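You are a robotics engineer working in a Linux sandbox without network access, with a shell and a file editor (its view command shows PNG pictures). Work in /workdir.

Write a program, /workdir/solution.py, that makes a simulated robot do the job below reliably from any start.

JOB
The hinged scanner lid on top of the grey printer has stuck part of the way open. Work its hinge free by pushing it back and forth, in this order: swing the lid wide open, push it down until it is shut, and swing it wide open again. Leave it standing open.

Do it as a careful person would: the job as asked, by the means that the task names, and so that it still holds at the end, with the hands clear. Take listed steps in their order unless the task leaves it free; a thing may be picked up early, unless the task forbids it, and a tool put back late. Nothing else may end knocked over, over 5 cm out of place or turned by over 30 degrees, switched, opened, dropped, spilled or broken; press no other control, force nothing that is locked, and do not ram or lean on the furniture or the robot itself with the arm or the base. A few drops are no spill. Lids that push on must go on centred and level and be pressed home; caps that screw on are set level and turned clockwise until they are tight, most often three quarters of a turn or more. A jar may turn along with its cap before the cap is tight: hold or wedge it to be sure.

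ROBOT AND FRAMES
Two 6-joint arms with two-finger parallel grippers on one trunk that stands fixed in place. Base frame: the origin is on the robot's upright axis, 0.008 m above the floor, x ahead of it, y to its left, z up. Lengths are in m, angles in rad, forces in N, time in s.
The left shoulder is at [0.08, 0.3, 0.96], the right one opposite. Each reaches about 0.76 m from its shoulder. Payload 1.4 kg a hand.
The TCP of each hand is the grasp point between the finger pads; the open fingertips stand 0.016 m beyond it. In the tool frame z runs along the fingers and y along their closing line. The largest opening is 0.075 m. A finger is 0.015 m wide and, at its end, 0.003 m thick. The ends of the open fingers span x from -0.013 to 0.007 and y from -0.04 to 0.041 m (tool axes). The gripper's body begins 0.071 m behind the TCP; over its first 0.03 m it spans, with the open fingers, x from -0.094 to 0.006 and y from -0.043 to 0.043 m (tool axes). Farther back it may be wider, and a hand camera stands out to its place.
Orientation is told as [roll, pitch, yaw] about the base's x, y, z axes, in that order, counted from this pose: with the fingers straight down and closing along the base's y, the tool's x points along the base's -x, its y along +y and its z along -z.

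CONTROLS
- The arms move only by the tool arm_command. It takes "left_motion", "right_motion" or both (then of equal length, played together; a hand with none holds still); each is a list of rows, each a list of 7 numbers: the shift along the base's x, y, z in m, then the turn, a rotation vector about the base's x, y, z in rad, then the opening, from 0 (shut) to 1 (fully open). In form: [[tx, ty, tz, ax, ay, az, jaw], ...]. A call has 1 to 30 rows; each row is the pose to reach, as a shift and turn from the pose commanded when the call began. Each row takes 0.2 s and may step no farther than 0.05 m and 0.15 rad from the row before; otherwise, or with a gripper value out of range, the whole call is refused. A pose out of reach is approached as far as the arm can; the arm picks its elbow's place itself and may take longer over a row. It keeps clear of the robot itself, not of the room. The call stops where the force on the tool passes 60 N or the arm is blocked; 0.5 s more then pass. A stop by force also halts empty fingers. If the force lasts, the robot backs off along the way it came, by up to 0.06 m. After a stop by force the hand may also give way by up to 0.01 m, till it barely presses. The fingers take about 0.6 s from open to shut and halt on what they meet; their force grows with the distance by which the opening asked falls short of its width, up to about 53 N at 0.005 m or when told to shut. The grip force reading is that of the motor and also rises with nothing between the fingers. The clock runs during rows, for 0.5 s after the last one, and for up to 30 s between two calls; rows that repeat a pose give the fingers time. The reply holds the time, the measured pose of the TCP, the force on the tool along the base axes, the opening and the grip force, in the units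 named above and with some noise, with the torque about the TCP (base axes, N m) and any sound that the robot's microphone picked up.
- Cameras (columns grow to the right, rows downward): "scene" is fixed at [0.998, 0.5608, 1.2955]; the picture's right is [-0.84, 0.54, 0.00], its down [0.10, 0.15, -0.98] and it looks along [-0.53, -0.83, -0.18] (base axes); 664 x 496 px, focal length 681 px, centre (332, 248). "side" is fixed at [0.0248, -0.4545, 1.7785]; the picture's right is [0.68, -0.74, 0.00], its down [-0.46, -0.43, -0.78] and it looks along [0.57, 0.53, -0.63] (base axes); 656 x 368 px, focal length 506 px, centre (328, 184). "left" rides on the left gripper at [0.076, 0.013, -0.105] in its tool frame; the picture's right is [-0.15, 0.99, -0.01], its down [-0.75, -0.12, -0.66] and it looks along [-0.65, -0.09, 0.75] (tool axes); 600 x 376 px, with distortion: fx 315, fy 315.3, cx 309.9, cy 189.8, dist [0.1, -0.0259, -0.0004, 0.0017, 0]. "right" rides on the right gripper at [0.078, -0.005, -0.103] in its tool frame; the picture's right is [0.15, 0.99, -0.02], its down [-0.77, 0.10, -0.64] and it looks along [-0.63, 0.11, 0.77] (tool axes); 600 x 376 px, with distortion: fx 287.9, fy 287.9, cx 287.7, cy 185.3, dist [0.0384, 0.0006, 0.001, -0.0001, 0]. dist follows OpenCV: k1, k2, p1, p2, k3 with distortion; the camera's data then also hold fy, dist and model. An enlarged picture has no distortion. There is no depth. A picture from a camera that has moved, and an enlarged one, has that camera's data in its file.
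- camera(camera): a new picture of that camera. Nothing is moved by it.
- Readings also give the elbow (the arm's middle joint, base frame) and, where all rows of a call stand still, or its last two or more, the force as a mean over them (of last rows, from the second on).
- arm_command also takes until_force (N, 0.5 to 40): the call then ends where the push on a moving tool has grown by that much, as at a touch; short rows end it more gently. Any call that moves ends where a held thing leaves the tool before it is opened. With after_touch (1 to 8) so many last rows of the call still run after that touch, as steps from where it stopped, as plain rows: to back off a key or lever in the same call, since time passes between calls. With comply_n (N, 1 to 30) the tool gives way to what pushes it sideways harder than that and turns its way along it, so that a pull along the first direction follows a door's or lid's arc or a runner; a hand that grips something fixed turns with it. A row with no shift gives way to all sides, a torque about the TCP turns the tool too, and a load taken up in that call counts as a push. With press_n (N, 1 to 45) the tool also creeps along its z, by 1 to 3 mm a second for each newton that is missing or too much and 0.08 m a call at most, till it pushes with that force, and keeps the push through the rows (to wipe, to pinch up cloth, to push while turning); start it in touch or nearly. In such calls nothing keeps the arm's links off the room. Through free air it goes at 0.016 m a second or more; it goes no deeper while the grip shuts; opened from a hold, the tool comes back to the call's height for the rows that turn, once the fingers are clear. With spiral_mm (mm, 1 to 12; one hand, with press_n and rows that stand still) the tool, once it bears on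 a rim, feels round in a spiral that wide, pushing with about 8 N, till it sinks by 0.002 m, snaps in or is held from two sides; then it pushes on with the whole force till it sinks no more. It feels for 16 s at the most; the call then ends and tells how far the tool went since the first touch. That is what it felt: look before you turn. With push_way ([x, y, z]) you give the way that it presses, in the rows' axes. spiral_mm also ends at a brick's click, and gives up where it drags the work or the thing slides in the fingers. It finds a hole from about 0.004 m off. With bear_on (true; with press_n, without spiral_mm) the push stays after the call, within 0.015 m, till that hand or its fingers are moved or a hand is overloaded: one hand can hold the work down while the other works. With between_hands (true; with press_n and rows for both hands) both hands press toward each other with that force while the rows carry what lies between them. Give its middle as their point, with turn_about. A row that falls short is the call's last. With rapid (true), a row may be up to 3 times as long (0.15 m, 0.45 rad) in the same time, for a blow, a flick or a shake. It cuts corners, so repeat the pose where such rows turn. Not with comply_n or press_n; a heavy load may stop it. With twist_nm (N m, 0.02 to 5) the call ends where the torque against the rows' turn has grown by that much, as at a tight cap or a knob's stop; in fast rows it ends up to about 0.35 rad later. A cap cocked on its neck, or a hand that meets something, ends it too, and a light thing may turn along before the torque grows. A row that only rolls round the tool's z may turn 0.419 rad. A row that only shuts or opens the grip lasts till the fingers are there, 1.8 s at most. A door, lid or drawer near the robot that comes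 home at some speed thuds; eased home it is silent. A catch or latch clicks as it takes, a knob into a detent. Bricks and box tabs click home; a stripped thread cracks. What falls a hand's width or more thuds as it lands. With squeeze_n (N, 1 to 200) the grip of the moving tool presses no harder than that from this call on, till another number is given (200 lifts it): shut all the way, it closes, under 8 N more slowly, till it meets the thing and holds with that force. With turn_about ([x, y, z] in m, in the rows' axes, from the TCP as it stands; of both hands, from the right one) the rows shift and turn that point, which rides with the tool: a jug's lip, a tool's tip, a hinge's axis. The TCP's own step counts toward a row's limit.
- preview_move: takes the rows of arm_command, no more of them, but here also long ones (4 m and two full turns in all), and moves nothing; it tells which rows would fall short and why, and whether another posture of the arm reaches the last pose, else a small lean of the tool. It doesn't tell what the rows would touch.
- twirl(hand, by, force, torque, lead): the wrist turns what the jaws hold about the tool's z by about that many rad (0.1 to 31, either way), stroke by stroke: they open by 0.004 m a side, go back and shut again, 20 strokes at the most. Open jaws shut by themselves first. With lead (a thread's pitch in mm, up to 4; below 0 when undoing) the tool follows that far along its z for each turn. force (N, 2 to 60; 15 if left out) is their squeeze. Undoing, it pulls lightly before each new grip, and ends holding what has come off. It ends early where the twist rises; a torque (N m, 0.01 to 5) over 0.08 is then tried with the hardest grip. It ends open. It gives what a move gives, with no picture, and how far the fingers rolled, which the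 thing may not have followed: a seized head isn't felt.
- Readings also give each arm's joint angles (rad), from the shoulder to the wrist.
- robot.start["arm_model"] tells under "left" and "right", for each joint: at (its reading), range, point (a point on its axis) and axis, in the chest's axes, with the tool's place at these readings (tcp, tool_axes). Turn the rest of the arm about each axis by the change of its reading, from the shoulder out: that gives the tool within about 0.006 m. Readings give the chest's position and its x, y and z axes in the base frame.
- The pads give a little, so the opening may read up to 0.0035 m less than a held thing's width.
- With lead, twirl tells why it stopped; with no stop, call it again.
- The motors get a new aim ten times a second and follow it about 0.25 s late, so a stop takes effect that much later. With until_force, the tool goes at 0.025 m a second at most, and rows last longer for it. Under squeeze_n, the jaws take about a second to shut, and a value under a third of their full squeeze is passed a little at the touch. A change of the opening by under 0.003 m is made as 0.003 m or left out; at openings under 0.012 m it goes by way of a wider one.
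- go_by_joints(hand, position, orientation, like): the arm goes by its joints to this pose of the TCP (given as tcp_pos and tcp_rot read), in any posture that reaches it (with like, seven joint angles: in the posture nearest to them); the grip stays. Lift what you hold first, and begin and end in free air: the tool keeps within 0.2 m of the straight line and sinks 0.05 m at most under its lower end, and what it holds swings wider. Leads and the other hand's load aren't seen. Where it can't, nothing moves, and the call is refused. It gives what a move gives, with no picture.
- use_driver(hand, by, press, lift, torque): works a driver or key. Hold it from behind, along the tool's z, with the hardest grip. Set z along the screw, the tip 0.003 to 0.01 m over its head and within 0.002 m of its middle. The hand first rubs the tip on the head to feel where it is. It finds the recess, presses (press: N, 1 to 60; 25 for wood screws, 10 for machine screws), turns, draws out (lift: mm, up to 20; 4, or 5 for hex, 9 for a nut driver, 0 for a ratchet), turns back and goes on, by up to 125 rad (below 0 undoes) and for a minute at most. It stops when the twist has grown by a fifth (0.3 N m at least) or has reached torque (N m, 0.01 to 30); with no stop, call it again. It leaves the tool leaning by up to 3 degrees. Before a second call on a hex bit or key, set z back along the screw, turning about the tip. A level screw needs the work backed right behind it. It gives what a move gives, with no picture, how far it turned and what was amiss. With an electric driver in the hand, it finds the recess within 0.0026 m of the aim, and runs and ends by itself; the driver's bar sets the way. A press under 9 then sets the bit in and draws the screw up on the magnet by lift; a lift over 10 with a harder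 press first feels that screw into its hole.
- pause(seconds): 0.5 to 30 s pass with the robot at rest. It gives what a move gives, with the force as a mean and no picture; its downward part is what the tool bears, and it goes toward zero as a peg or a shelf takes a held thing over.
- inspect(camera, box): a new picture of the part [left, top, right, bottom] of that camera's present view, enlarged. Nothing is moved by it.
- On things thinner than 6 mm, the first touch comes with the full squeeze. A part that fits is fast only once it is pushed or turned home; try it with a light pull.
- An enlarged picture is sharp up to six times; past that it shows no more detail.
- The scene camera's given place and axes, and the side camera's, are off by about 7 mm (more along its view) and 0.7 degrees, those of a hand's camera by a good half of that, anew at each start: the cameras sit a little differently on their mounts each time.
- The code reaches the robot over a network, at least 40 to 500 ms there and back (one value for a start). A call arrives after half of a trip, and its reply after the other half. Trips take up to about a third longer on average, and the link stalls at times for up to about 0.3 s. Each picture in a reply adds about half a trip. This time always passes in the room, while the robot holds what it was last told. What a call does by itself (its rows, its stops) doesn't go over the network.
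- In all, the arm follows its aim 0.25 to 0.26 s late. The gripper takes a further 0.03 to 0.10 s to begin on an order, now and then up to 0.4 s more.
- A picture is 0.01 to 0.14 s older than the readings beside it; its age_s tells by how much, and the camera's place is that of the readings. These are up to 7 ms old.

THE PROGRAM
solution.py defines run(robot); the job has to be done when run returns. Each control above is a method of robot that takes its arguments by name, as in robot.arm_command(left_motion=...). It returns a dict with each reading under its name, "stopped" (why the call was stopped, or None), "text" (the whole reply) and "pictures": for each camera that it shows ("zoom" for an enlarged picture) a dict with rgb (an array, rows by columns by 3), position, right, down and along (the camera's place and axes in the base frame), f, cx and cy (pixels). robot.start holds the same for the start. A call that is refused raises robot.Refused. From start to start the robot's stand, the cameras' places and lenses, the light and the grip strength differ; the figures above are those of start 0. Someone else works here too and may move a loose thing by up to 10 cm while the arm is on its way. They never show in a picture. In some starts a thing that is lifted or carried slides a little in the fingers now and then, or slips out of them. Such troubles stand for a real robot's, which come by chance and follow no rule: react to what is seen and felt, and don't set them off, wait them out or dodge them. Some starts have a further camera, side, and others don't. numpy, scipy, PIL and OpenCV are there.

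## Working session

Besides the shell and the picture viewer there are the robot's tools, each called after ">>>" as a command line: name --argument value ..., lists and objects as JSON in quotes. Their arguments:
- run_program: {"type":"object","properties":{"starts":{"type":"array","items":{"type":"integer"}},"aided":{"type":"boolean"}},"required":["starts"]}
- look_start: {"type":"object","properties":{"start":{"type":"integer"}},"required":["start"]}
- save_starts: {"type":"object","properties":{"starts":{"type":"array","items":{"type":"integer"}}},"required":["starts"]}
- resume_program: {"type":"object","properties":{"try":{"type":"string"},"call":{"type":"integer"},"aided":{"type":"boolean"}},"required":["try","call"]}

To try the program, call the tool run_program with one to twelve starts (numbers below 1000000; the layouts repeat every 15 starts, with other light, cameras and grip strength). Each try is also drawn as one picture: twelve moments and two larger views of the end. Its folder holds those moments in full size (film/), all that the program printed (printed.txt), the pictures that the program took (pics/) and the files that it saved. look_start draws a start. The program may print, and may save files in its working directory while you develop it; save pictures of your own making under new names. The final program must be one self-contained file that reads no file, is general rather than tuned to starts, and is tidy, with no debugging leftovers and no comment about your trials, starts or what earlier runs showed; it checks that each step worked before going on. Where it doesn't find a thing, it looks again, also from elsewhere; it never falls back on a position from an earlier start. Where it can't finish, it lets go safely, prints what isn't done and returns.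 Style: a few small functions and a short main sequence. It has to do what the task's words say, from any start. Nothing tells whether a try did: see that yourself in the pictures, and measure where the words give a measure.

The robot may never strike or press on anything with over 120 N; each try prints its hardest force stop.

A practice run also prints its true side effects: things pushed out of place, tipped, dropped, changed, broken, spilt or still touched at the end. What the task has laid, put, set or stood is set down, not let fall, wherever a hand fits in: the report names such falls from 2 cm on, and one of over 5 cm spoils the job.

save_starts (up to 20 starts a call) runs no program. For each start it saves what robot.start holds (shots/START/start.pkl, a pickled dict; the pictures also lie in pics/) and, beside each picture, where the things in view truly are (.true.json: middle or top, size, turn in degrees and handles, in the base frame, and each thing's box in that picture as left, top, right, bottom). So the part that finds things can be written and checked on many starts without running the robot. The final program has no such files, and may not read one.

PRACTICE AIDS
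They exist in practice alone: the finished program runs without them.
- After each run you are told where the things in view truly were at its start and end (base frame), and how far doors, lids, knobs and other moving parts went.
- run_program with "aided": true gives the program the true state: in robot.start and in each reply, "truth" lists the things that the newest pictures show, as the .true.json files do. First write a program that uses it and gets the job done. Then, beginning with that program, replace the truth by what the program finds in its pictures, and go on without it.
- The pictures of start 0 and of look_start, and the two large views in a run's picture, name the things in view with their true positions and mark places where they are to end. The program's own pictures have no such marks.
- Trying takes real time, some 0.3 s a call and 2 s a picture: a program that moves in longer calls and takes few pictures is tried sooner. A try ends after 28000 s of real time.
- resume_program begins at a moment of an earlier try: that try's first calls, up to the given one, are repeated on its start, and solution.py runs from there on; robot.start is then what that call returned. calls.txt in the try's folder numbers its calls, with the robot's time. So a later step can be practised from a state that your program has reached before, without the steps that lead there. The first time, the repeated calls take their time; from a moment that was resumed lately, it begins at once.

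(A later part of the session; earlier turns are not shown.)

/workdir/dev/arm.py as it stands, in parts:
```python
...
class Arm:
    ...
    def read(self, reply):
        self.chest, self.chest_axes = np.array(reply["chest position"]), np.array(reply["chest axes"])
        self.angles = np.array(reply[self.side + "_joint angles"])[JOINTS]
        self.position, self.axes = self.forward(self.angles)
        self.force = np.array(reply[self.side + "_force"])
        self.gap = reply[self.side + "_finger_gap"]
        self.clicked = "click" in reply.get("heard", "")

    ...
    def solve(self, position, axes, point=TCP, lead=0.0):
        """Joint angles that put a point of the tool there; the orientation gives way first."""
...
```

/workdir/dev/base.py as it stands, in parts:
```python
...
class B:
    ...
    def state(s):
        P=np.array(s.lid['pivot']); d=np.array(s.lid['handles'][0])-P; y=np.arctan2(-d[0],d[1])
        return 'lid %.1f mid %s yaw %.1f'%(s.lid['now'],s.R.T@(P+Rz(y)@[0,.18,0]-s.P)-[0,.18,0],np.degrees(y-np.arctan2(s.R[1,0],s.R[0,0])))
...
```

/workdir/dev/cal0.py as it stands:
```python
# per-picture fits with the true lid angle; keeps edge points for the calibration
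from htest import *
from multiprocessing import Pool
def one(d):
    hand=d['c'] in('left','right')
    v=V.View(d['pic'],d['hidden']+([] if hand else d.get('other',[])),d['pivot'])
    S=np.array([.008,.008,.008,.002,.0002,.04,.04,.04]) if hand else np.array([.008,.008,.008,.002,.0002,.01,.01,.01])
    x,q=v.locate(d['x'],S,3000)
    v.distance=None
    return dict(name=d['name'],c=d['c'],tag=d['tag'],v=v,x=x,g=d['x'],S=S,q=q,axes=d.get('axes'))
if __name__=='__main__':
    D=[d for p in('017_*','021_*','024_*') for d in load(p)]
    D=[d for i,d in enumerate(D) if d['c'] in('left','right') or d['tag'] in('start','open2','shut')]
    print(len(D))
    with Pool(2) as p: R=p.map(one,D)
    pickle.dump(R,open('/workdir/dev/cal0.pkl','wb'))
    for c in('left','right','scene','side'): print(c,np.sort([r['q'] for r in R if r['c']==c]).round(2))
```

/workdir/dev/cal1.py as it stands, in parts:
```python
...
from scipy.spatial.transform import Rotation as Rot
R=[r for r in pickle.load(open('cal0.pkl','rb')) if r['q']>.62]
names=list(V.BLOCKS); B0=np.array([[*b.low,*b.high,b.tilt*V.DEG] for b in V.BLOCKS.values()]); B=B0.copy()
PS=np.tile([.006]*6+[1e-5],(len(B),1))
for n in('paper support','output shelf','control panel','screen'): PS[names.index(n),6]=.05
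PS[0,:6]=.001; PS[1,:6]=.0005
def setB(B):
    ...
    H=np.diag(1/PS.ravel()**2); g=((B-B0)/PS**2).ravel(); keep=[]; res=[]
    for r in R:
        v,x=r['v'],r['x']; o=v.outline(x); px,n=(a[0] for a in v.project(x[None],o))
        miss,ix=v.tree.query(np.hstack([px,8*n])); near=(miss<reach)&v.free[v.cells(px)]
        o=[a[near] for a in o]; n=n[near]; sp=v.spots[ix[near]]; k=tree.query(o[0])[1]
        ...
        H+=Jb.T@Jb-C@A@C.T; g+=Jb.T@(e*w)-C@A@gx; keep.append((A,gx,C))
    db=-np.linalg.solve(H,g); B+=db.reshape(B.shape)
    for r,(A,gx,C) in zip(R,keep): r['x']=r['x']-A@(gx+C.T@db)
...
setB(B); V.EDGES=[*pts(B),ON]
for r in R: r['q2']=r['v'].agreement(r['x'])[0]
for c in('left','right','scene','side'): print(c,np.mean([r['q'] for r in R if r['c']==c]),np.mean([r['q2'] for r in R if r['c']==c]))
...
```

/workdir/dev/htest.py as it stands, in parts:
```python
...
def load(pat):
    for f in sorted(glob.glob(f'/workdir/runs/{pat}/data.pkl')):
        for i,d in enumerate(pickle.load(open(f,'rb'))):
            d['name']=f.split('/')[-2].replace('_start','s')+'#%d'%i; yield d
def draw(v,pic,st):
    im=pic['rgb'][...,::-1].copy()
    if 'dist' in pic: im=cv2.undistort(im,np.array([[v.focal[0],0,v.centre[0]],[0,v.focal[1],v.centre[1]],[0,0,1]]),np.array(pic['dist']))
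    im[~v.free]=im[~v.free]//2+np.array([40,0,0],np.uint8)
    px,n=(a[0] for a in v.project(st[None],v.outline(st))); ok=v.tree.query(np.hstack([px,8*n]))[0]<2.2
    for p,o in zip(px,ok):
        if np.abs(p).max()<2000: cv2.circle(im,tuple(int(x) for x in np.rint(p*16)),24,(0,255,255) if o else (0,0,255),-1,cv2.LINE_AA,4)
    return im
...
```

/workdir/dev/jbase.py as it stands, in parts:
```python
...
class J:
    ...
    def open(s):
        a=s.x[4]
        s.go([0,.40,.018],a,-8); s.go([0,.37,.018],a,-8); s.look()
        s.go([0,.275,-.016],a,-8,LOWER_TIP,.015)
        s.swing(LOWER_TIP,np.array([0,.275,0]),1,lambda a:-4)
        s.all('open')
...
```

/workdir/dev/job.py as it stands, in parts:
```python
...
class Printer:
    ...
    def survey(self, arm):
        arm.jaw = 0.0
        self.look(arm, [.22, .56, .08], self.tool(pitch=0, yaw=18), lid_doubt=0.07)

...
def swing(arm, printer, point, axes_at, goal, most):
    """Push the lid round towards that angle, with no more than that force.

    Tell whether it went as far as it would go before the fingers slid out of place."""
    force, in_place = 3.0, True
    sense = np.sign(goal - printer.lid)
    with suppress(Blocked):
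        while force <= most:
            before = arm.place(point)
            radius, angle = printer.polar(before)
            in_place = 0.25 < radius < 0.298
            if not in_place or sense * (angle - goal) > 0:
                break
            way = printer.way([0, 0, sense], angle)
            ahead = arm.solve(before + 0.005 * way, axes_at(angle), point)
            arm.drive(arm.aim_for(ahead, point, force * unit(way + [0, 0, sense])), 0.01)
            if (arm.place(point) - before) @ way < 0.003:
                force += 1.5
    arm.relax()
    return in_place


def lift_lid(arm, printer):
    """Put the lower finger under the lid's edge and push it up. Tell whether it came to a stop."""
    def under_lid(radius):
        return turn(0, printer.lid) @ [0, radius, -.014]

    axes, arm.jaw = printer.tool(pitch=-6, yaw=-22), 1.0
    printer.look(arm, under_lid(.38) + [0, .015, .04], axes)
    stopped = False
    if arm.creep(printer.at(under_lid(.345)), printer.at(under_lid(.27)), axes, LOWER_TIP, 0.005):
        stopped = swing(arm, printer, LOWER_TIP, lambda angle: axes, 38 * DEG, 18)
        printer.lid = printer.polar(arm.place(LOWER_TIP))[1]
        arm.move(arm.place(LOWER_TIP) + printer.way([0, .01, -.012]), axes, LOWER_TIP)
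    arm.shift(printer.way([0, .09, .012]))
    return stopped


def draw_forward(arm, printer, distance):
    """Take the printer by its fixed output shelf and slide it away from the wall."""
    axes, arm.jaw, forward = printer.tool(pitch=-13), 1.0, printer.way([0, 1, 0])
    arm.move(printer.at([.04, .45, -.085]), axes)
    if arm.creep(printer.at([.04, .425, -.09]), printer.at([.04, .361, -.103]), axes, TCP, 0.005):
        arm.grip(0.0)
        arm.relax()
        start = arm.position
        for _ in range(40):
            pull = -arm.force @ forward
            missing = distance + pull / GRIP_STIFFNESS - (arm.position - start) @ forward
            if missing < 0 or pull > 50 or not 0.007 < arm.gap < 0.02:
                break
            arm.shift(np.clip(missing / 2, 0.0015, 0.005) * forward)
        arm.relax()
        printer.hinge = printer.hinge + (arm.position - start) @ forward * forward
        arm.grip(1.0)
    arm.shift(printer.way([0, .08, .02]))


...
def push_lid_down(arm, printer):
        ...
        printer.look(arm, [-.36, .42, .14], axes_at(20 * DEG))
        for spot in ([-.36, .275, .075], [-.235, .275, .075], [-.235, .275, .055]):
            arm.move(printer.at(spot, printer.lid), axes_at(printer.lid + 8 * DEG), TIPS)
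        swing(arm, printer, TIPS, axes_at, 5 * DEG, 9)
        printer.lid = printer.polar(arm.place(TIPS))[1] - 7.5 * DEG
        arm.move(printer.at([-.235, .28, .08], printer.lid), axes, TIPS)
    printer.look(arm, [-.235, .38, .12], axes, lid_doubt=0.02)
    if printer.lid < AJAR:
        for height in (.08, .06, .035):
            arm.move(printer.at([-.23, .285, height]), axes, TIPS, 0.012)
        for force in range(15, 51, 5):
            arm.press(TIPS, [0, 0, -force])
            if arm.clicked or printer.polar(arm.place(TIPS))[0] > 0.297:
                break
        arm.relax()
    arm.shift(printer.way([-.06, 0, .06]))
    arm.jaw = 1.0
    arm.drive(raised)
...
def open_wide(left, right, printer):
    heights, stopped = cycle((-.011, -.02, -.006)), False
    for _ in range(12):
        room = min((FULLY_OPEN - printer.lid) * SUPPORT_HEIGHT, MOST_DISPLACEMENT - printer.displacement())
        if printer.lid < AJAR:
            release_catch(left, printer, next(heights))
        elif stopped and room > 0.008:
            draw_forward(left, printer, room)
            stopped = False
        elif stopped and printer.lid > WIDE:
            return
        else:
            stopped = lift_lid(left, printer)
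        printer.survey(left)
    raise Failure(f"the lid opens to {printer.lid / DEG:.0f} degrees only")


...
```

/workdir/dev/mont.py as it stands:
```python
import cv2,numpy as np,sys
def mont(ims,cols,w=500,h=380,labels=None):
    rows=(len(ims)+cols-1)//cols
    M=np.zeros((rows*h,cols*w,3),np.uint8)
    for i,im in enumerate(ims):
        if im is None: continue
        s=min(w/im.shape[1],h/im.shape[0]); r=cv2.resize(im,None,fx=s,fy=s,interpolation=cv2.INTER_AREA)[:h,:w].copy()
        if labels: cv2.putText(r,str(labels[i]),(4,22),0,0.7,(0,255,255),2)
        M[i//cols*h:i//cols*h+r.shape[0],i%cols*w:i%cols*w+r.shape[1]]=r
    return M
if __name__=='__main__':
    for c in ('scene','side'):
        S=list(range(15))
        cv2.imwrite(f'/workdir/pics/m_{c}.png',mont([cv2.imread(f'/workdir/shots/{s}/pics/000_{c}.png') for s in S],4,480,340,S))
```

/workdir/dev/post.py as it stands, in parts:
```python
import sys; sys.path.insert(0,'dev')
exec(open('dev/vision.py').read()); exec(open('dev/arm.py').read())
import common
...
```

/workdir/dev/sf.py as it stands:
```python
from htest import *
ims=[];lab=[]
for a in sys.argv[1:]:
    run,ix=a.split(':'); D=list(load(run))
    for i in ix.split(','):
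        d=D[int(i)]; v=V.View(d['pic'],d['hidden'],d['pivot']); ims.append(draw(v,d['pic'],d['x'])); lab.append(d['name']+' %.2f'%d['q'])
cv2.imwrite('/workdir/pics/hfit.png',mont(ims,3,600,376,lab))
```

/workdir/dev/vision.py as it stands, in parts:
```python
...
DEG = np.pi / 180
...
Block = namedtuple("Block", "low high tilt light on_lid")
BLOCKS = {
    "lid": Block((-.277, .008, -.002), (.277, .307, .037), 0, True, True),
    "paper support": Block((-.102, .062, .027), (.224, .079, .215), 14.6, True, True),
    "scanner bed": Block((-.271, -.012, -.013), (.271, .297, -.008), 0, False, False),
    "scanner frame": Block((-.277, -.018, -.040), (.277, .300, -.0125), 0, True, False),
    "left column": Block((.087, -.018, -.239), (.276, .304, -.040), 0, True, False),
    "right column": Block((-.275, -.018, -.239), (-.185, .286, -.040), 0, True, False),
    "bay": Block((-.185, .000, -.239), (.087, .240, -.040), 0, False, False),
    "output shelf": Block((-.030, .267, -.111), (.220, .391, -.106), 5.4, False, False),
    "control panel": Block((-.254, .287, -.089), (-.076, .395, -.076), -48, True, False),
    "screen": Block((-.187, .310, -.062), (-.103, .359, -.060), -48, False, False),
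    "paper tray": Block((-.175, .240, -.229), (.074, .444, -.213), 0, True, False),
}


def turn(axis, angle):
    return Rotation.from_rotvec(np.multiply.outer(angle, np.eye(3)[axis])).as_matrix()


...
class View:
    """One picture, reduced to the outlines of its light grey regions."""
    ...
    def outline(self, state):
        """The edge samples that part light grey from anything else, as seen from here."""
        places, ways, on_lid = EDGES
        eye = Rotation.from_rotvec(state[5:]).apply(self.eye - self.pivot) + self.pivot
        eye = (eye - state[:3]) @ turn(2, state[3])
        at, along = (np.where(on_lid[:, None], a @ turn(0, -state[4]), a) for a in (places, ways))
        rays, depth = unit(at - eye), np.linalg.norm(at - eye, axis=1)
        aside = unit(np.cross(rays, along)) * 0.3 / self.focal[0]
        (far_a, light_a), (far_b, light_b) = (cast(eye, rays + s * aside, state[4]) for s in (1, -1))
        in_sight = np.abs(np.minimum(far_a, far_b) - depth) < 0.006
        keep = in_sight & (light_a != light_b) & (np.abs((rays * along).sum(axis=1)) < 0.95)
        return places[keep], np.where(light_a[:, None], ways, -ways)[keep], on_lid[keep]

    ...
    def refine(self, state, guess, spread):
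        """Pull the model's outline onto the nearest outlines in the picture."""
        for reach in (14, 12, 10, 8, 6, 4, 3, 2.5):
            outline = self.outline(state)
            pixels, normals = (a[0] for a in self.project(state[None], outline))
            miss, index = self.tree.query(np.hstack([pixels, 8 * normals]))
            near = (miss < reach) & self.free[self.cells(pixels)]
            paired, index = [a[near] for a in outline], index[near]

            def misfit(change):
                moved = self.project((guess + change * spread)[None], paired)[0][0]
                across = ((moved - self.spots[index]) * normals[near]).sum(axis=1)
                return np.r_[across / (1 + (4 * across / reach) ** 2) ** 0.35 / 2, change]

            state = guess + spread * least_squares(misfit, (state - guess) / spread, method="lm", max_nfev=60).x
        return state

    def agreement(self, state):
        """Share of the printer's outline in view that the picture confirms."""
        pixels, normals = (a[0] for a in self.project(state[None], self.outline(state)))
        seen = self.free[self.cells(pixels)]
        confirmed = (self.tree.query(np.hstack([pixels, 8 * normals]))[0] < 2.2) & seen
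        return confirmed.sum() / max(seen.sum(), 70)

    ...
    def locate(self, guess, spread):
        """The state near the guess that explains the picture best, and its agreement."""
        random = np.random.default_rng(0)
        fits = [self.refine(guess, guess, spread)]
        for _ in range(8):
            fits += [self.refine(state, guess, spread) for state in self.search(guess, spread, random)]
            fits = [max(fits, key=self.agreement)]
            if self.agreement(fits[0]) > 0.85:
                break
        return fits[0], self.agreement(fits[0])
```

>>> run_program --starts '[2,1]'

```text
start 2: the program ran to its end; ended at 482 s after 246 calls; force stops 0; side effects: none; picture: runs/026_start2/film.png
truly, at the start (base frame, m): printer scanner lid middle [0.779, -0.061, 1.029], turned to 12.0 degrees (shut 0.0, open 36.0); printer scan button middle [0.493, -0.024, 0.867], slid to -0.0 (shut 0.0, open 0.003); printer power button middle [0.522, 0.01, 0.867], slid to -0.0 (shut 0.0, open 0.003); dresser top right drawer middle [0.535, -0.084, 0.593], slid to 0.0 (shut 0.0, open 0.304); paper stack middle [0.614, -0.003, 0.749], turned -130.0 degrees; printer paper tray middle [0.622, -0.01, 0.737], slid to 0.0 (shut 0.0, open 0.17); shredder mode dial middle [0.48, 0.381, 0.464], turned to 0.0 degrees (shut 0.0, open 120.0)
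truly, at the end (base frame, m): printer scanner lid middle [0.772, -0.057, 1.072], turned to 33.5 degrees (shut 0.0, open 36.0); printer clean button middle [0.406, -0.079, 0.867], slid to -0.0 (shut 0.0, open 0.003); printer power button middle [0.486, 0.024, 0.867], slid to -0.0 (shut 0.0, open 0.003); paper stack middle [0.577, 0.016, 0.749], turned -128.0 degrees; dresser top right drawer middle [0.535, -0.084, 0.593], slid to 0.0 (shut 0.0, open 0.304); printer paper tray middle [0.586, 0.009, 0.737], slid to 0.0009 (shut 0.0, open 0.17); printer middle [0.693, -0.011, 0.841], turned -128.0 degrees
truly, parts that move: printer scanner lid turns from 0 (shut) to 36 (open) degrees: 12 at the start, -0 to 33.8 on the way, 33.5 at the end; printer scan button slides from 0 (shut) to 3 (open) mm: -0 at the start, -0 to -0 on the way, -0 at the end; printer power button slides from 0 (shut) to 3 (open) mm: -0 at the start, -0 to -0 on the way, -0 at the end; dresser top right drawer slides from 0 (shut) to 304 (open) mm: 0 at the start, 0 to 0 on the way, 0 at the end; printer paper tray slides from 0 (shut) to 170 (open) mm: 0 at the start, 0 to 1.1 on the way, 0.9 at the end; shredder mode dial turns from 0 (shut) to 120 (open) degrees: 0 at the start, 0 to 0 on the way, 0 at the end; dresser top left drawer slides from 0 (shut) to 304 (open) mm: 0 at the start, 0 to 0 on the way, 0 at the end; dresser middle drawer slides from 0 (shut) to 304 (open) mm: 0 at the start, 0 to 0 on the way, 0 at the end

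start 1: the program ran to its end; ended at 420 s after 237 calls; force stops 0; side effects: none; picture: runs/026_start1/film.png
truly, at the start (base frame, m): printer scanner lid middle [0.796, -0.01, 1.023], turned to 12.0 degrees (shut 0.0, open 36.0); printer clean button middle [0.454, -0.037, 0.861], slid to -0.0 (shut 0.0, open 0.003); printer power button middle [0.539, 0.062, 0.861], slid to -0.0 (shut 0.0, open 0.003); printer copy button middle [0.48, -0.007, 0.861], slid to -0.0 (shut 0.0, open 0.003); paper stack middle [0.63, 0.049, 0.742], turned -130.0 degrees; printer paper tray middle [0.639, 0.042, 0.731], slid to 0.0 (shut 0.0, open 0.17); dresser top right drawer middle [0.552, -0.032, 0.587], slid to 0.0 (shut 0.0, open 0.304)
truly, at the end (base frame, m): printer scanner lid middle [0.786, -0.009, 1.068], turned to 35.2 degrees (shut 0.0, open 36.0); printer clean button middle [0.417, -0.02, 0.861], slid to -0.0 (shut 0.0, open 0.003); printer copy button middle [0.442, 0.011, 0.861], slid to -0.0 (shut 0.0, open 0.003); dresser top right drawer middle [0.552, -0.032, 0.587], slid to 0.0 (shut 0.0, open 0.304); paper stack middle [0.592, 0.07, 0.742], turned -129.0 degrees; printer paper tray middle [0.6, 0.063, 0.731], slid to 0.0 (shut 0.0, open 0.17)
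truly, parts that move: printer scanner lid turns from 0 (shut) to 36 (open) degrees: 12 at the start, -0 to 35.2 on the way, 35.2 at the end; printer clean button slides from 0 (shut) to 3 (open) mm: -0 at the start, -0 to -0 on the way, -0 at the end; printer power button slides from 0 (shut) to 3 (open) mm: -0 at the start, -0 to -0 on the way, -0 at the end; printer copy button slides from 0 (shut) to 3 (open) mm: -0 at the start, -0 to -0 on the way, -0 at the end; printer paper tray slides from 0 (shut) to 170 (open) mm: 0 at the start, 0 to 0.1 on the way, 0 at the end; dresser top right drawer slides from 0 (shut) to 304 (open) mm: 0 at the start, 0 to 0 on the way, 0 at the end; dresser top left drawer slides from 0 (shut) to 304 (open) mm: 0 at the start, 0 to 0 on the way, 0 at the end; dresser middle drawer slides from 0 (shut) to 304 (open) mm: 0 at the start, 0 to 0 on the way, 0 at the end
```

```bash
cd /workdir && python3 dev/ls2.py 026 | cut -c1-135; grep -A2 BLOCKED runs/026_start2/log.txt | grep -v BLOCK
```

```text
# 026_start1 
== fit 0 scene find q 0.91 lid 11.8 (11.5) chg [57. 6. 1.] yaw 50.2 err [-0.3 -0. -0.1] t 2
== fit 1 left survey q 0.96 lid 11.6 (11.8) chg [-11. -10. -7.] yaw 50.3 err [-0.1 -3. 0.4] t 2
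== fit 2 left lift_lid q 0.84 lid 11.6 (11.6) chg [-4. 7. -1.] yaw 50.5 err [-0.6 -3. 0.3] t 10
   creep n17 [-0.001, 0.267, 0.04] Fv 10.0
   swing n17 mv [13.5] r 0.270>0.272 a 11.3>22.8 u 0.001 lag 0.235 
== lift_lid () -> True
== fit 3 left survey q 0.82 lid 20.9 (20.6) chg [ 4. -6. 0.] yaw 50.3 err [-0.1 -3. 0.3] disp 0.7 t 11
   creep n15 [0.04, 0.345, -0.104] Fv 4.0
   draw n16 [0.043, 0.347, -0.109] [0.034, 0.394, -0.109] F -22.0 gap 0.011
== draw_forward (np.float64(0.043290302036099765),) -> None
== fit 4 left survey q 0.77 lid 20.8 (20.9) chg [-12. -1. 0.] yaw 50.7 err [-0.1 -2.9 0.1] disp 46.6 t 13
== fit 5 left lift_lid q 0.89 lid 20.9 (20.8) chg [-1. 6. -1.] yaw 50.9 err [-0.4 -2.9 -0.2] t 1
   creep n17 [-0.001, 0.259, 0.081] Fv 6.0
   swing n17 mv [13.5] r 0.272>0.294 a 20.3>36.1 u 0.001 lag 0.219 
== lift_lid () -> True
== fit 6 left survey q 0.86 lid 33.9 (34.6) chg [ 1. -3. 1.] yaw 50.9 err [ 0.1 -3.2 -0.2] disp 49.7 t 2
== fit 7 right push_lid_down q 0.91 lid 34.6 (33.9) chg [-2. -7. 1.] yaw 50.9 err [-3.8 -2.3 2.1] t 2
   swing n15 mv [6.0] r 0.265>0.265 a 42.5>9.4 u -0.255 lag 0.059 
== fit 8 right push_lid_down q 0.86 lid 2.2 (2.4) chg [-1. 0. 0.] yaw 50.8 err [-2.8 -2.3 2.3] t 1
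   press:45 [-0.227 0.288 0.035] r 0.290 a 6.8 [ 2. -1. 1.] lag 0.006 gap 0.000 CLICK
== push_lid_down () -> None
== fit 9 left survey q 0.82 lid -0.3 (2.2) chg [ 0. 3. -2.] yaw 50.7 err [-0. -3.1 -0.1] disp 45.5 t 12
== fit 10 left release_catch q 0.86 lid 0.1 (-0.3) chg [-2. -0. -2.] yaw 50.8 err [-0.5 -3. -0.1] t 2
   creep n16 [0.101, 0.303, -0.011] Fv 10.0
== release_catch (-0.011,) -> None
== fit 11 left survey q 0.83 lid 7.7 (8.0) chg [4. 2. 3.] yaw 50.7 err [-0.1 -3. -0.2] disp 47.3 t 12
== fit 12 left lift_lid q 0.87 lid 7.8 (7.7) chg [-2. 5. -1.] yaw 50.9 err [-0.6 -3. -0.4] t 1
   creep n17 [-0.0, 0.269, 0.025] Fv 6.0
   swing n18 mv [15.0] r 0.268>0.288 a 7.5>36.2 u 0.001 lag 0.222 
== lift_lid () -> True
== fit 13 left survey q 0.86 lid 33.9 (34.4) chg [ 2. -2. 2.] yaw 50.8 err [ 0.1 -3.2 -0.4] disp 50.1 t 1
# 026_start2 
== fit 0 scene find q 0.69 lid 11.8 (11.5) chg [-10. -12. 4.] yaw 49.4 err [ 0.2 0.4 -0. ] t 15
== fit 1 left survey q 0.84 lid 11.7 (11.8) chg [ 13. -25. -19.] yaw 48.9 err [-3.1 -4.7 -2.5] t 10
== fit 2 left lift_lid q 0.87 lid 11.6 (11.7) chg [-3. -2. 1.] yaw 49.0 err [-3.7 -3.2 -2.4] t 1
   creep n16 [-0.002, 0.269, 0.04] Fv 8.0
   swing n15 mv [13.5] r 0.271>0.275 a 10.5>21.4 u -0.003 lag 0.230 
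!! BLOCKED stopped in row 4 (left hand): the arm was blocked (hand on something outside); the commanded pose is now the measured one
   swing n1 mv [] r 0.280>0.280 a 18.6>18.6 u -0.006 lag 0.007 
== lift_lid () -> True
== fit 3 left survey q 0.83 lid 20.8 (18.5) chg [ 3. 1. -0.] yaw 48.9 err [-3.3 -4.6 -2.6] disp 0.0 t 11
   creep n15 [0.04, 0.346, -0.111] Fv 4.0
   draw n17 [0.042, 0.348, -0.114] [0.028, 0.395, -0.116] F -29.0 gap 0.011
== draw_forward (0.044,) -> None
== fit 4 left survey q 0.76 lid 20.7 (20.8) chg [-15. 3. 0.] yaw 49.8 err [-3.1 -5.1 -3.4] disp 47.8 t 10
== fit 5 left lift_lid q 0.82 lid 20.8 (20.7) chg [-0. -6. -2.] yaw 49.8 err [-3.4 -3.5 -3.3] t 11
   creep n17 [0.0, 0.259, 0.085] Fv 10.0
   swing n17 mv [13.5] r 0.272>0.292 a 19.5>33.6 u -0.001 lag 0.218 
!! BLOCKED stopped in row 4 (left hand): the arm was blocked (hand on something outside); the commanded pose is now the measured one
   swing n1 mv [] r 0.297>0.297 a 31.5>31.5 u -0.003 lag 0.004 
== lift_lid () -> True
== fit 6 left survey q 0.96 lid 32.5 (31.6) chg [-0. 8. 2.] yaw 50.2 err [-2.9 -5.2 -4. ] disp 49.7 t 1
== fit 7 right push_lid_down q 0.93 lid 33.3 (32.5) chg [-8. 11. 33.] yaw 50.5 err [ 2.4 1.6 -5.8] t 2
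   swing n26 mv [4.5] r 0.268>0.263 a 41.6>8.1 u -0.244 lag 0.052 
== fit 8 right push_lid_down q 0.77 lid 2.2 (1.3) chg [ 2. 2. -6.] yaw 50.5 err [ 1.4 2.3 -6.1] t 10
   press:25 [-0.227 0.286 0.036] r 0.288 a 7.1 [-2. 1. -1.] lag 0.003 gap 0.000 CLICK
== push_lid_down () -> None
== fit 9 left survey q 0.87 lid -7.3 (2.2) chg [ 4. -12. -26.] yaw 50.4 err [-2.8 -5.3 -4.2] disp 51.0 t 1
== fit 10 left release_catch q 0.63 lid -7.0 (-7.3) chg [ -6. -24. -9.] yaw 50.5 err [-3.6 -4.6 -4.4] t 10
   creep n11 [0.1, 0.315, -0.011] Fv 13.0
== release_catch (-0.011,) -> None
== fit 11 left survey q 0.84 lid 8.1 (8.0) chg [ 8. 18. 6.] yaw 50.1 err [-3.2 -4.8 -3.7] disp 44.2 t 12
== fit 12 left lift_lid q 0.82 lid 8.1 (8.1) chg [-2. -5. 0.] yaw 50.1 err [-3.8 -3.1 -3.6] t 9
   creep n17 [0.001, 0.269, 0.021] Fv 7.0
   swing n21 mv [13.5] r 0.268>0.283 a 6.8>33.1 u 0.001 lag 0.222 
!! BLOCKED stopped in row 4 (left hand): the arm was blocked (hand on something outside); the commanded pose is now the measured one
   swing n1 mv [] r 0.288>0.288 a 31.1>31.1 u -0.002 lag 0.003 
== lift_lid () -> True
== fit 13 left survey q 0.85 lid 32.8 (30.8) chg [3. 6. 1.] yaw 50.1 err [-3.1 -4.8 -3.7] disp 44.9 t 1
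. lift_lid/swing:18.0 [-0.006 0.265 0.089] r 0.280 a 18.6 [ 2. -5. 0.] lag 0.007 gap 0.075
. lift_lid/swing:18.0/relax [-0.004 0.266 0.089] r 0.280 a 18.5 [-4. 7. -2.] lag 0.001 gap 0.075
--
. lift_lid/swing:18.0 [-0.003 0.253 0.155] r 0.297 a 31.5 [ 1. -4. 0.] lag 0.004 gap 0.075
. lift_lid/swing:18.0/relax [-0.003 0.253 0.156] r 0.297 a 31.6 [ 1. -3. 2.] lag 0.000 gap 0.075
--
. lift_lid/swing:18.0 [-0.002 0.246 0.149] r 0.288 a 31.1 [ 2. -5. 2.] lag 0.003 gap 0.075
. lift_lid/swing:18.0/relax [-0.002 0.246 0.147] r 0.287 a 30.8 [ 1. -3. 1.] lag 0.002 gap 0.075
```

```bash
cd /workdir && sed -i 's/mont(ims,3,600,376,lab)/mont(ims,2,900,564,lab) if len(ims)<=4 else mont(ims,3,600,376,lab)/' dev/sf.py && python3 dev/sf.py 026_start2:4,9 026_start1:4,6
```

```text
(no output)
```

View /workdir/pics/hfit.png

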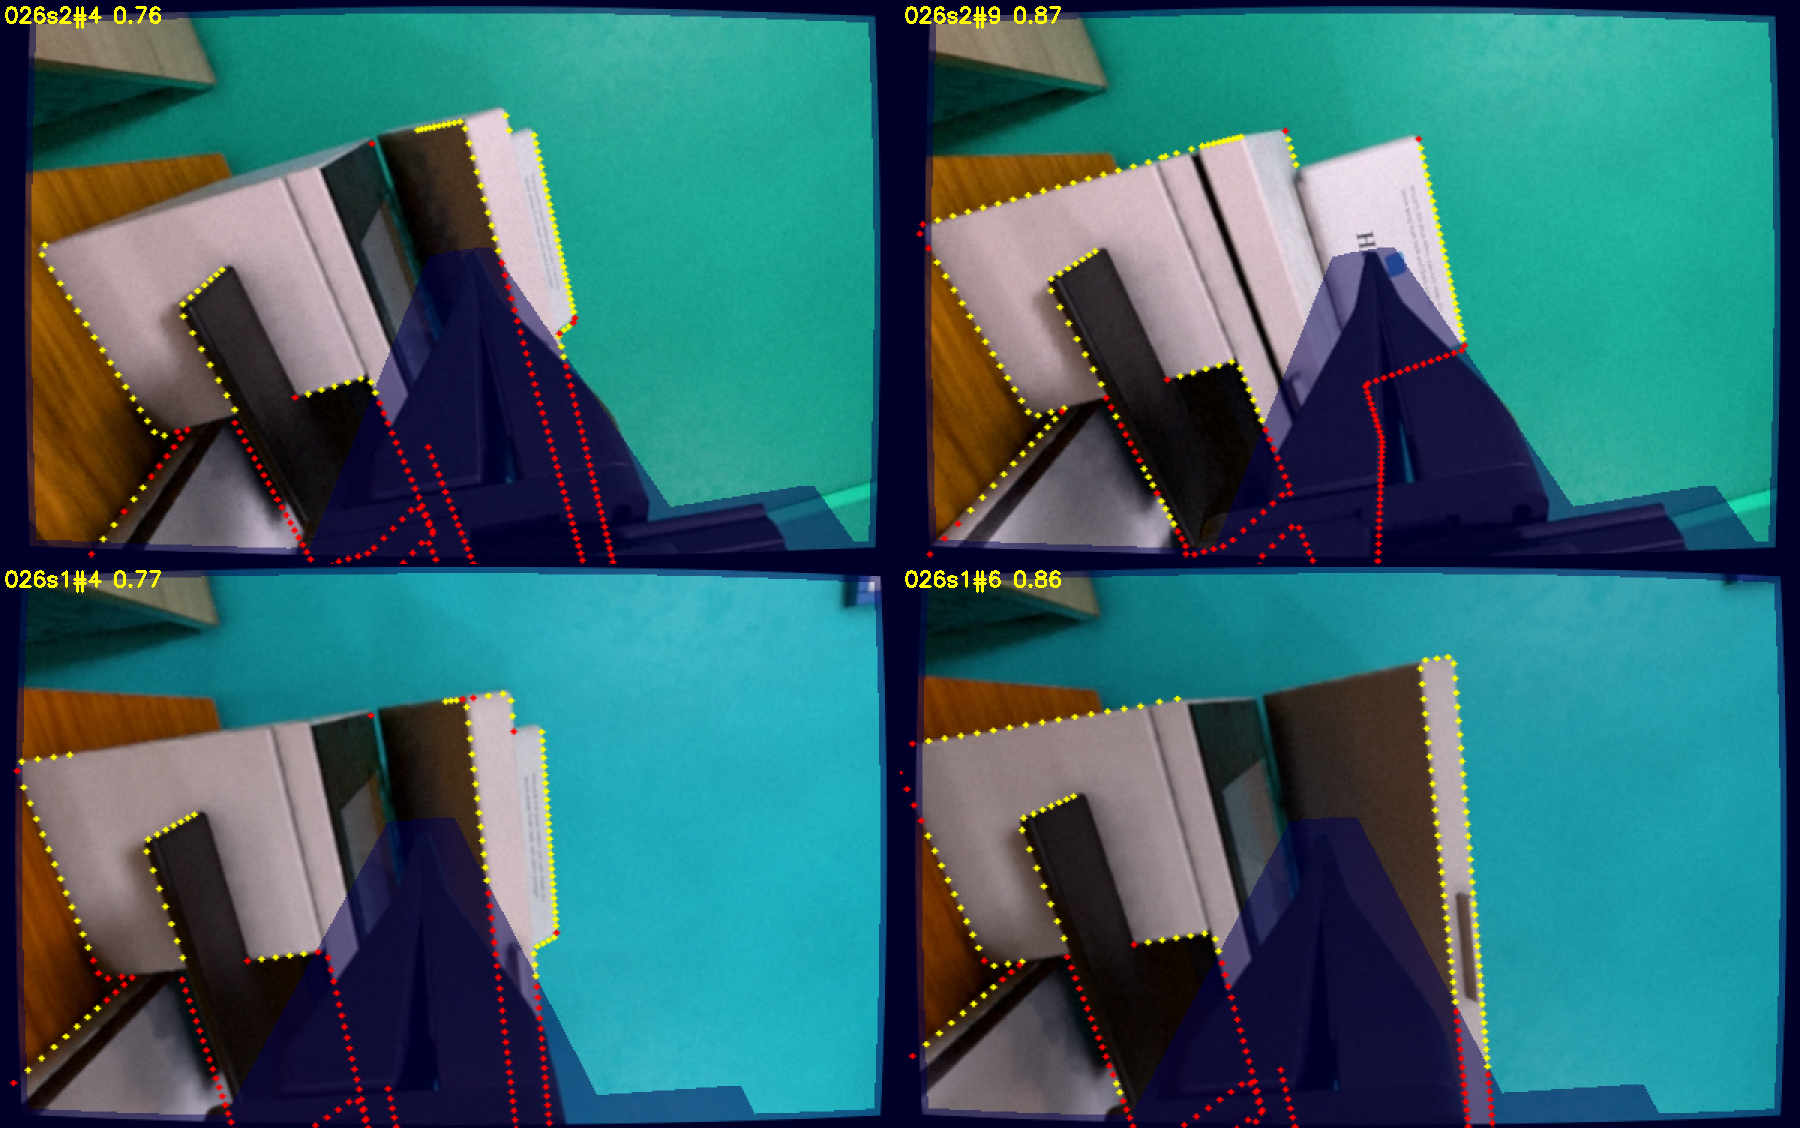

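```bash
cd /workdir/dev && cat > ed.py <<'EOF'
def sub(f,*pairs):
    s=open(f).read()
    for a,b in pairs:
        assert s.count(a)==1,(f,a,s.count(a)); s=s.replace(a,b)
    open(f,'w').write(s)
EOF
python3 - <<'EOF'
from ed import sub
sub('vision.py',('in_sight = np.abs(np.minimum(far_a, far_b) - depth) < 0.006','in_sight = np.maximum(far_a, far_b) > depth - 0.006'),
('Block((-.271, -.012, -.013), (.271, .297, -.008)','Block((-.271, -.012, -.0125), (.271, .297, -.008)'),
('Block((-.175, .240, -.229)','Block((-.175, .255, -.229)'),('(.087, .240, -.040), 0, False','(.087, .255, -.040), 0, False'))
sub('cal0.py',("    v=V.View(d['pic'],d['hidden']+([] if hand else d.get('other',[])),d['pivot'])","    v=V.View(d['pic'],d['hidden']+([] if hand else d.get('other',[])),d['pivot'] if hand else d['pic']['position'])"),
("    x,q=v.locate(d['x'],S,3000)","""    if 'q' in d:
        S=np.array([.03,.03,.03,.01,.02,.05,.05,.05]); a=d['x'][4]/V.DEG
        if a<1: d['x'][4]=0; S[4]=.0005
        elif 20<a<22: d['x'][4]=21.25*V.DEG; S[4]=.002
        x=v.refine(d['x'],d['x'],S)
    else: x=v.refine(OLD[d['name']],d['x'],S)
    q=v.agreement(x)"""),
("def one(d):","OLD={r['name']:r['x'] for r in pickle.load(open('/workdir/dev/cal0.pkl','rb'))}\ndef one(d):"),("'024_*')","'024_*','025_*','026_*')"))
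s=open('cal1.py').read().replace('PS[0,:6]=.001; PS[1,:6]=.0005','PS[0,[0,3]]=.001').replace(".agreement(r['x'])[0]",".agreement(r['x'])").replace("r['q']>.62","r['q']>.72")
s=s.replace("    db=-np.linalg.solve(H,g)","""    for (a,i),(b,j) in ((('scanner bed',2),('scanner frame',5)),(('scanner frame',2),('left column',5)),(('scanner frame',2),('right column',5)),(('scanner frame',2),('bay',5)),(('bay',4),('paper tray',1)),(('bay',3),('left column',0)),(('bay',0),('right column',3))):
        c=np.zeros(B.size); c[names.index(a)*7+i]=1e6; c[names.index(b)*7+j]=-1e6; H+=np.outer(c,c); g+=c*(c@B.ravel())
    db=-np.linalg.solve(H,g)""")
s=s[:s.rindex('for r in R:')]+"""for r in R:
    if r['tag']=='survey' and r['name'][:3]=='026': print(r['name'],'%.2f'%r['q2'],'lid %.1f'%(r['x'][4]/V.DEG))
"""
open('cal1.py','w').write(s)
EOF
export OMP_NUM_THREADS=1 OPENBLAS_NUM_THREADS=1; python3 cal0.py >/dev/null && python3 cal1.py | tail -n +10 | cut -c1-125
```

```text
9 34124 0.4
10 34111 0.4
11 34118 0.399
lid            [-275.8    4.5   -4.4  278.9  305.1   35.4    0. ]  d [ 1.2 -3.5 -2.4  1.9 -1.9 -1.6  0. ]  sd [0.6 0.8 0.5 0.
paper support  [-102.7   62.4   26.5  226.6   74.6  214.7   14.2]  d [-0.7  0.4 -0.5  2.6 -4.4 -0.3 -0.4]  sd [0.6 1.  5.9 0.
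scanner bed    [-269.   -12.9  -14.4  272.8  295.9  -10.3   -0. ]  d [ 2.  -0.9 -1.9  1.8 -1.1 -2.3 -0. ]  sd [0.8 4.2 0.5 0.
scanner frame  [-274.5  -20.5  -41.8  277.2  298.   -14.4    0. ]  d [ 2.5 -2.5 -1.8  0.2 -2.  -1.9  0. ]  sd [0.6 1.2 0.5 0.
left column    [  88.1  -18.3 -240.6  276.9  303.   -41.8   -0. ]  d [ 1.1 -0.3 -1.6  0.9 -1.  -1.8 -0. ]  sd [0.6 3.2 0.8 0.
right column   [-273.5  -21.4 -244.5 -183.6  284.1  -41.8    0. ]  d [ 1.5 -3.4 -5.5  1.4 -1.9 -1.8  0. ]  sd [0.6 1.3 1.8 1.
bay            [-183.6   -0.  -239.    88.1  254.6  -41.8   -0. ]  d [ 1.4 -0.  -0.   1.1 -0.4 -1.8 -0. ]  sd [1.7 6.  6.  0.
output shelf   [ -28.2  264.9 -112.1  221.   389.1 -107.4    5.2]  d [ 1.8 -2.1 -1.1  1.  -1.9 -1.4 -0.2]  sd [0.7 1.1 0.7 0.
control panel  [-253.8  285.2  -90.3  -74.8  393.4  -78.   -47.9]  d [ 0.2 -1.8 -1.3  1.2 -1.6 -2.   0.1]  sd [0.6 0.5 0.7 0.
screen         [-185.7  307.7  -63.  -101.8  357.   -63.   -47.5]  d [ 1.3 -2.3 -1.   1.2 -2.  -3.   0.5]  sd [0.6 0.4 0.5 0.
paper tray     [-176.7  254.6 -231.1   75.1  442.6 -218.6    0. ]  d [-1.7 -0.4 -2.1  1.1 -1.4 -5.6  0. ]  sd [0.8 0.8 0.8 0.
left 0.8994110424647344 0.9181715224772243
right 0.8740858283971428 0.863560427229718
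scene 0.9455137665716127 0.9489808239678794
side 0.9022925579169969 0.8995801868356285
026s1#1 0.94 lid 11.9
026s1#3 0.87 lid 21.3
026s1#4 0.86 lid 21.2
026s1#6 0.94 lid 34.6
026s1#9 0.91 lid -0.0
026s1#11 0.92 lid 8.0
026s1#13 0.92 lid 34.5
026s2#1 0.93 lid 12.0
026s2#3 0.91 lid 21.2
026s2#4 0.91 lid 21.2
026s2#6 0.96 lid 33.1
026s2#9 0.93 lid -0.0
026s2#11 0.93 lid 8.4
026s2#13 0.95 lid 32.9
```

```bash
cd /workdir/dev && python3 - <<'EOF'
from ed import sub
s=open('vision.py').read()
a=s.index('BLOCKS = {'); b=s.index('}\n',a)+2
s=s[:a]+'''BLOCKS = {
    "lid": Block((-.277, .005, -.004), (.277, .305, .0355), 0, True, True),
    "paper support": Block((-.104, .062, .027), (.225, .075, .215), 14.2, True, True),
    "scanner bed": Block((-.271, -.013, -.0145), (.271, .296, -.010), 0, False, False),
    "scanner frame": Block((-.276, -.020, -.042), (.276, .298, -.0145), 0, True, False),
    "left column": Block((.087, -.020, -.241), (.275, .303, -.042), 0, True, False),
    "right column": Block((-.275, -.020, -.241), (-.185, .284, -.042), 0, True, False),
    "bay": Block((-.185, .000, -.241), (.087, .255, -.042), 0, False, False),
    "output shelf": Block((-.030, .265, -.112), (.220, .389, -.107), 5.2, False, False),
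    "control panel": Block((-.255, .285, -.090), (-.076, .393, -.078), -48, True, False),
    "screen": Block((-.187, .308, -.064), (-.103, .357, -.062), -48, False, False),
    "paper tray": Block((-.178, .255, -.231), (.074, .443, -.218), 0, True, False),
}
'''+s[b:]
open('vision.py','w').write(s)
sub('vision.py',("confirmed.sum() / max(seen.sum(), 70)","confirmed.sum() / (seen.sum() + 15)"),("self.agreement(fits[0]) > 0.85","self.agreement(fits[0]) > 0.78"),
('''method="lm", max_nfev=60).x
''','''method="lm", max_nfev=60).x
            state[4] = max(state[4], 0)
'''))
sub('job.py',("(-.011, -.02, -.006)","(-.013, -.022, -.008)"),("[0, radius, -.014]","[0, radius, -.016]"),("under_lid(.27)","under_lid(.268)"),("0.25 < radius < 0.298","0.25 < radius < 0.296"),("38 * DEG, 18)","38 * DEG, 16.5)"),
("[.04, .45, -.085]","[.035, .45, -.087]"),("[.04, .425, -.09]","[.035, .425, -.092]"),("[.04, .361, -.103]","[.035, .359, -.105]"),("[-.23, .285, height]","[-.23, .284, height]"),("(.08, .06, .035)","(.08, .06, .032)"),("> 0.297","> 0.296"),("[.22, .56, .08]","[.21, .56, .06]"))
EOF
cat > htest3.py <<'EOF'
from htest import *
from multiprocessing import Pool
def one(a):
    i,d=a; rng=np.random.default_rng(i); t=time.time(); v=V.View(d['pic'],d['hidden'],d['pivot'])
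    x,q=v.locate(d['g'],d['S']); t=time.time()-t
    x2,q2=v.locate(d['g']+rng.normal(size=8)*d['S'],d['S'])
    loc=lambda x:(d['pivot']-x[:3])@V.turn(2,x[3])
    return q,f"{d['name']:10} {d['c']:5} {d['tag']:14} q {q:.2f} {q2:.2f} e {np.round((loc(x)-loc(d['x']))*1000)} {np.round((loc(x2)-loc(x))*1000)} lid {np.degrees(x[4]):.1f} {np.degrees(x2[4]):.1f} t {t:.0f}",draw(v,d['pic'],x)
if __name__=='__main__':
    D=[d for p in sys.argv[1:] for d in load(p)]
    with Pool(2) as p: R=p.map(one,list(enumerate(D)),1)
    for r in R: print(r[1])
    R.sort(key=lambda r:r[0])
    cv2.imwrite('/workdir/pics/hfit.png',mont([r[2] for r in R[:6]],3,600,376,[r[1][:32] for r in R[:6]]))
EOF
export OMP_NUM_THREADS=1 OPENBLAS_NUM_THREADS=1; python3 htest3.py '026_*'
```

```text
026s1#0    scene find           q 0.88 0.89 e [ 0. -0. -2.] [ 3. -1.  0.] lid 12.0 12.0 t 2
026s1#1    left  survey         q 0.85 0.85 e [-0. -3. -2.] [-1. -0. -0.] lid 11.7 11.7 t 2
026s1#2    left  lift_lid       q 0.78 0.73 e [-2. -0. -1.] [-6.  2.  4.] lid 11.7 12.1 t 12
026s1#3    left  survey         q 0.79 0.79 e [-0. -3. -2.] [-1.  0. -0.] lid 21.1 21.1 t 2
026s1#4    left  survey         q 0.81 0.81 e [-0. -2. -1.] [ 0. -1. -1.] lid 21.0 20.9 t 2
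026s1#5    left  lift_lid       q 0.84 0.84 e [ 2.  0. -3.] [1. 0. 1.] lid 20.9 21.1 t 2
026s1#6    left  survey         q 0.85 0.84 e [-2. -1.  0.] [-3. -1.  2.] lid 34.4 34.3 t 2
026s1#7    right push_lid_down  q 0.87 0.87 e [-1. -2. -2.] [-0. -0. -0.] lid 34.8 34.7 t 2
026s1#8    right push_lid_down  q 0.83 0.83 e [ 0. -1. -3.] [ 0. -0. -0.] lid 2.1 2.0 t 2
026s1#9    left  survey         q 0.83 0.83 e [-1. -0. -0.] [ 1. -0.  0.] lid 0.0 0.0 t 2
026s1#10   left  release_catch  q 0.83 0.83 e [-1. -3. -2.] [0. 0. 0.] lid 0.1 0.1 t 2
026s1#11   left  survey         q 0.84 0.85 e [-0. -2. -1.] [-0. -1. -1.] lid 7.9 7.9 t 2
026s1#12   left  lift_lid       q 0.82 0.81 e [-1. -0. -2.] [ 0.  0. -0.] lid 7.9 7.9 t 1
026s1#13   left  survey         q 0.83 0.83 e [-0. -1.  1.] [1. 1. 0.] lid 34.4 34.6 t 1
026s2#0    scene find           q 0.65 0.32 e [-2.  1. -2.] [  7. 467.  44.] lid 11.9 8.5 t 14
026s2#1    left  survey         q 0.85 0.85 e [-0. -2. -2.] [-0. -0. -0.] lid 11.8 11.8 t 2
026s2#2    left  lift_lid       q 0.84 0.83 e [-1. -1. -2.] [ 1. -0.  0.] lid 11.7 11.8 t 2
026s2#3    left  survey         q 0.83 0.82 e [-0. -2. -1.] [-1. -0. -0.] lid 21.0 21.0 t 2
026s2#4    left  survey         q 0.85 0.85 e [ 4. -3. -0.] [-0.  0. -0.] lid 20.9 20.9 t 2
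026s2#5    left  lift_lid       q 0.78 0.84 e [-1. -0. -3.] [ 2.  0. -1.] lid 20.8 20.8 t 2
026s2#6    left  survey         q 0.88 0.88 e [ 0. -1.  1.] [ 0.  0. -1.] lid 33.1 33.1 t 2
026s2#7    right push_lid_down  q 0.86 0.86 e [ 0. -2. -2.] [0. 0. 0.] lid 33.4 33.4 t 2
026s2#8    right push_lid_down  q 0.74 0.77 e [ 0. -1. -5.] [2. 1. 3.] lid 2.0 2.1 t 11
026s2#9    left  survey         q 0.87 0.84 e [3. 2. 1.] [-4.  0. -2.] lid 0.0 0.0 t 2
026s2#10   left  release_catch  q 0.67 0.61 e [ -6. -14.  -6.] [6. 9. 2.] lid 0.0 0.0 t 10
026s2#11   left  survey         q 0.85 0.85 e [-0. -1. -1.] [-1.  0.  0.] lid 8.3 8.3 t 2
026s2#12   left  lift_lid       q 0.79 0.79 e [-0. -1. -2.] [1. 0. 0.] lid 8.2 8.2 t 1
026s2#13   left  survey         q 0.88 0.86 e [ 2. -3. -0.] [-5.  1.  0.] lid 32.9 32.8 t 2
```

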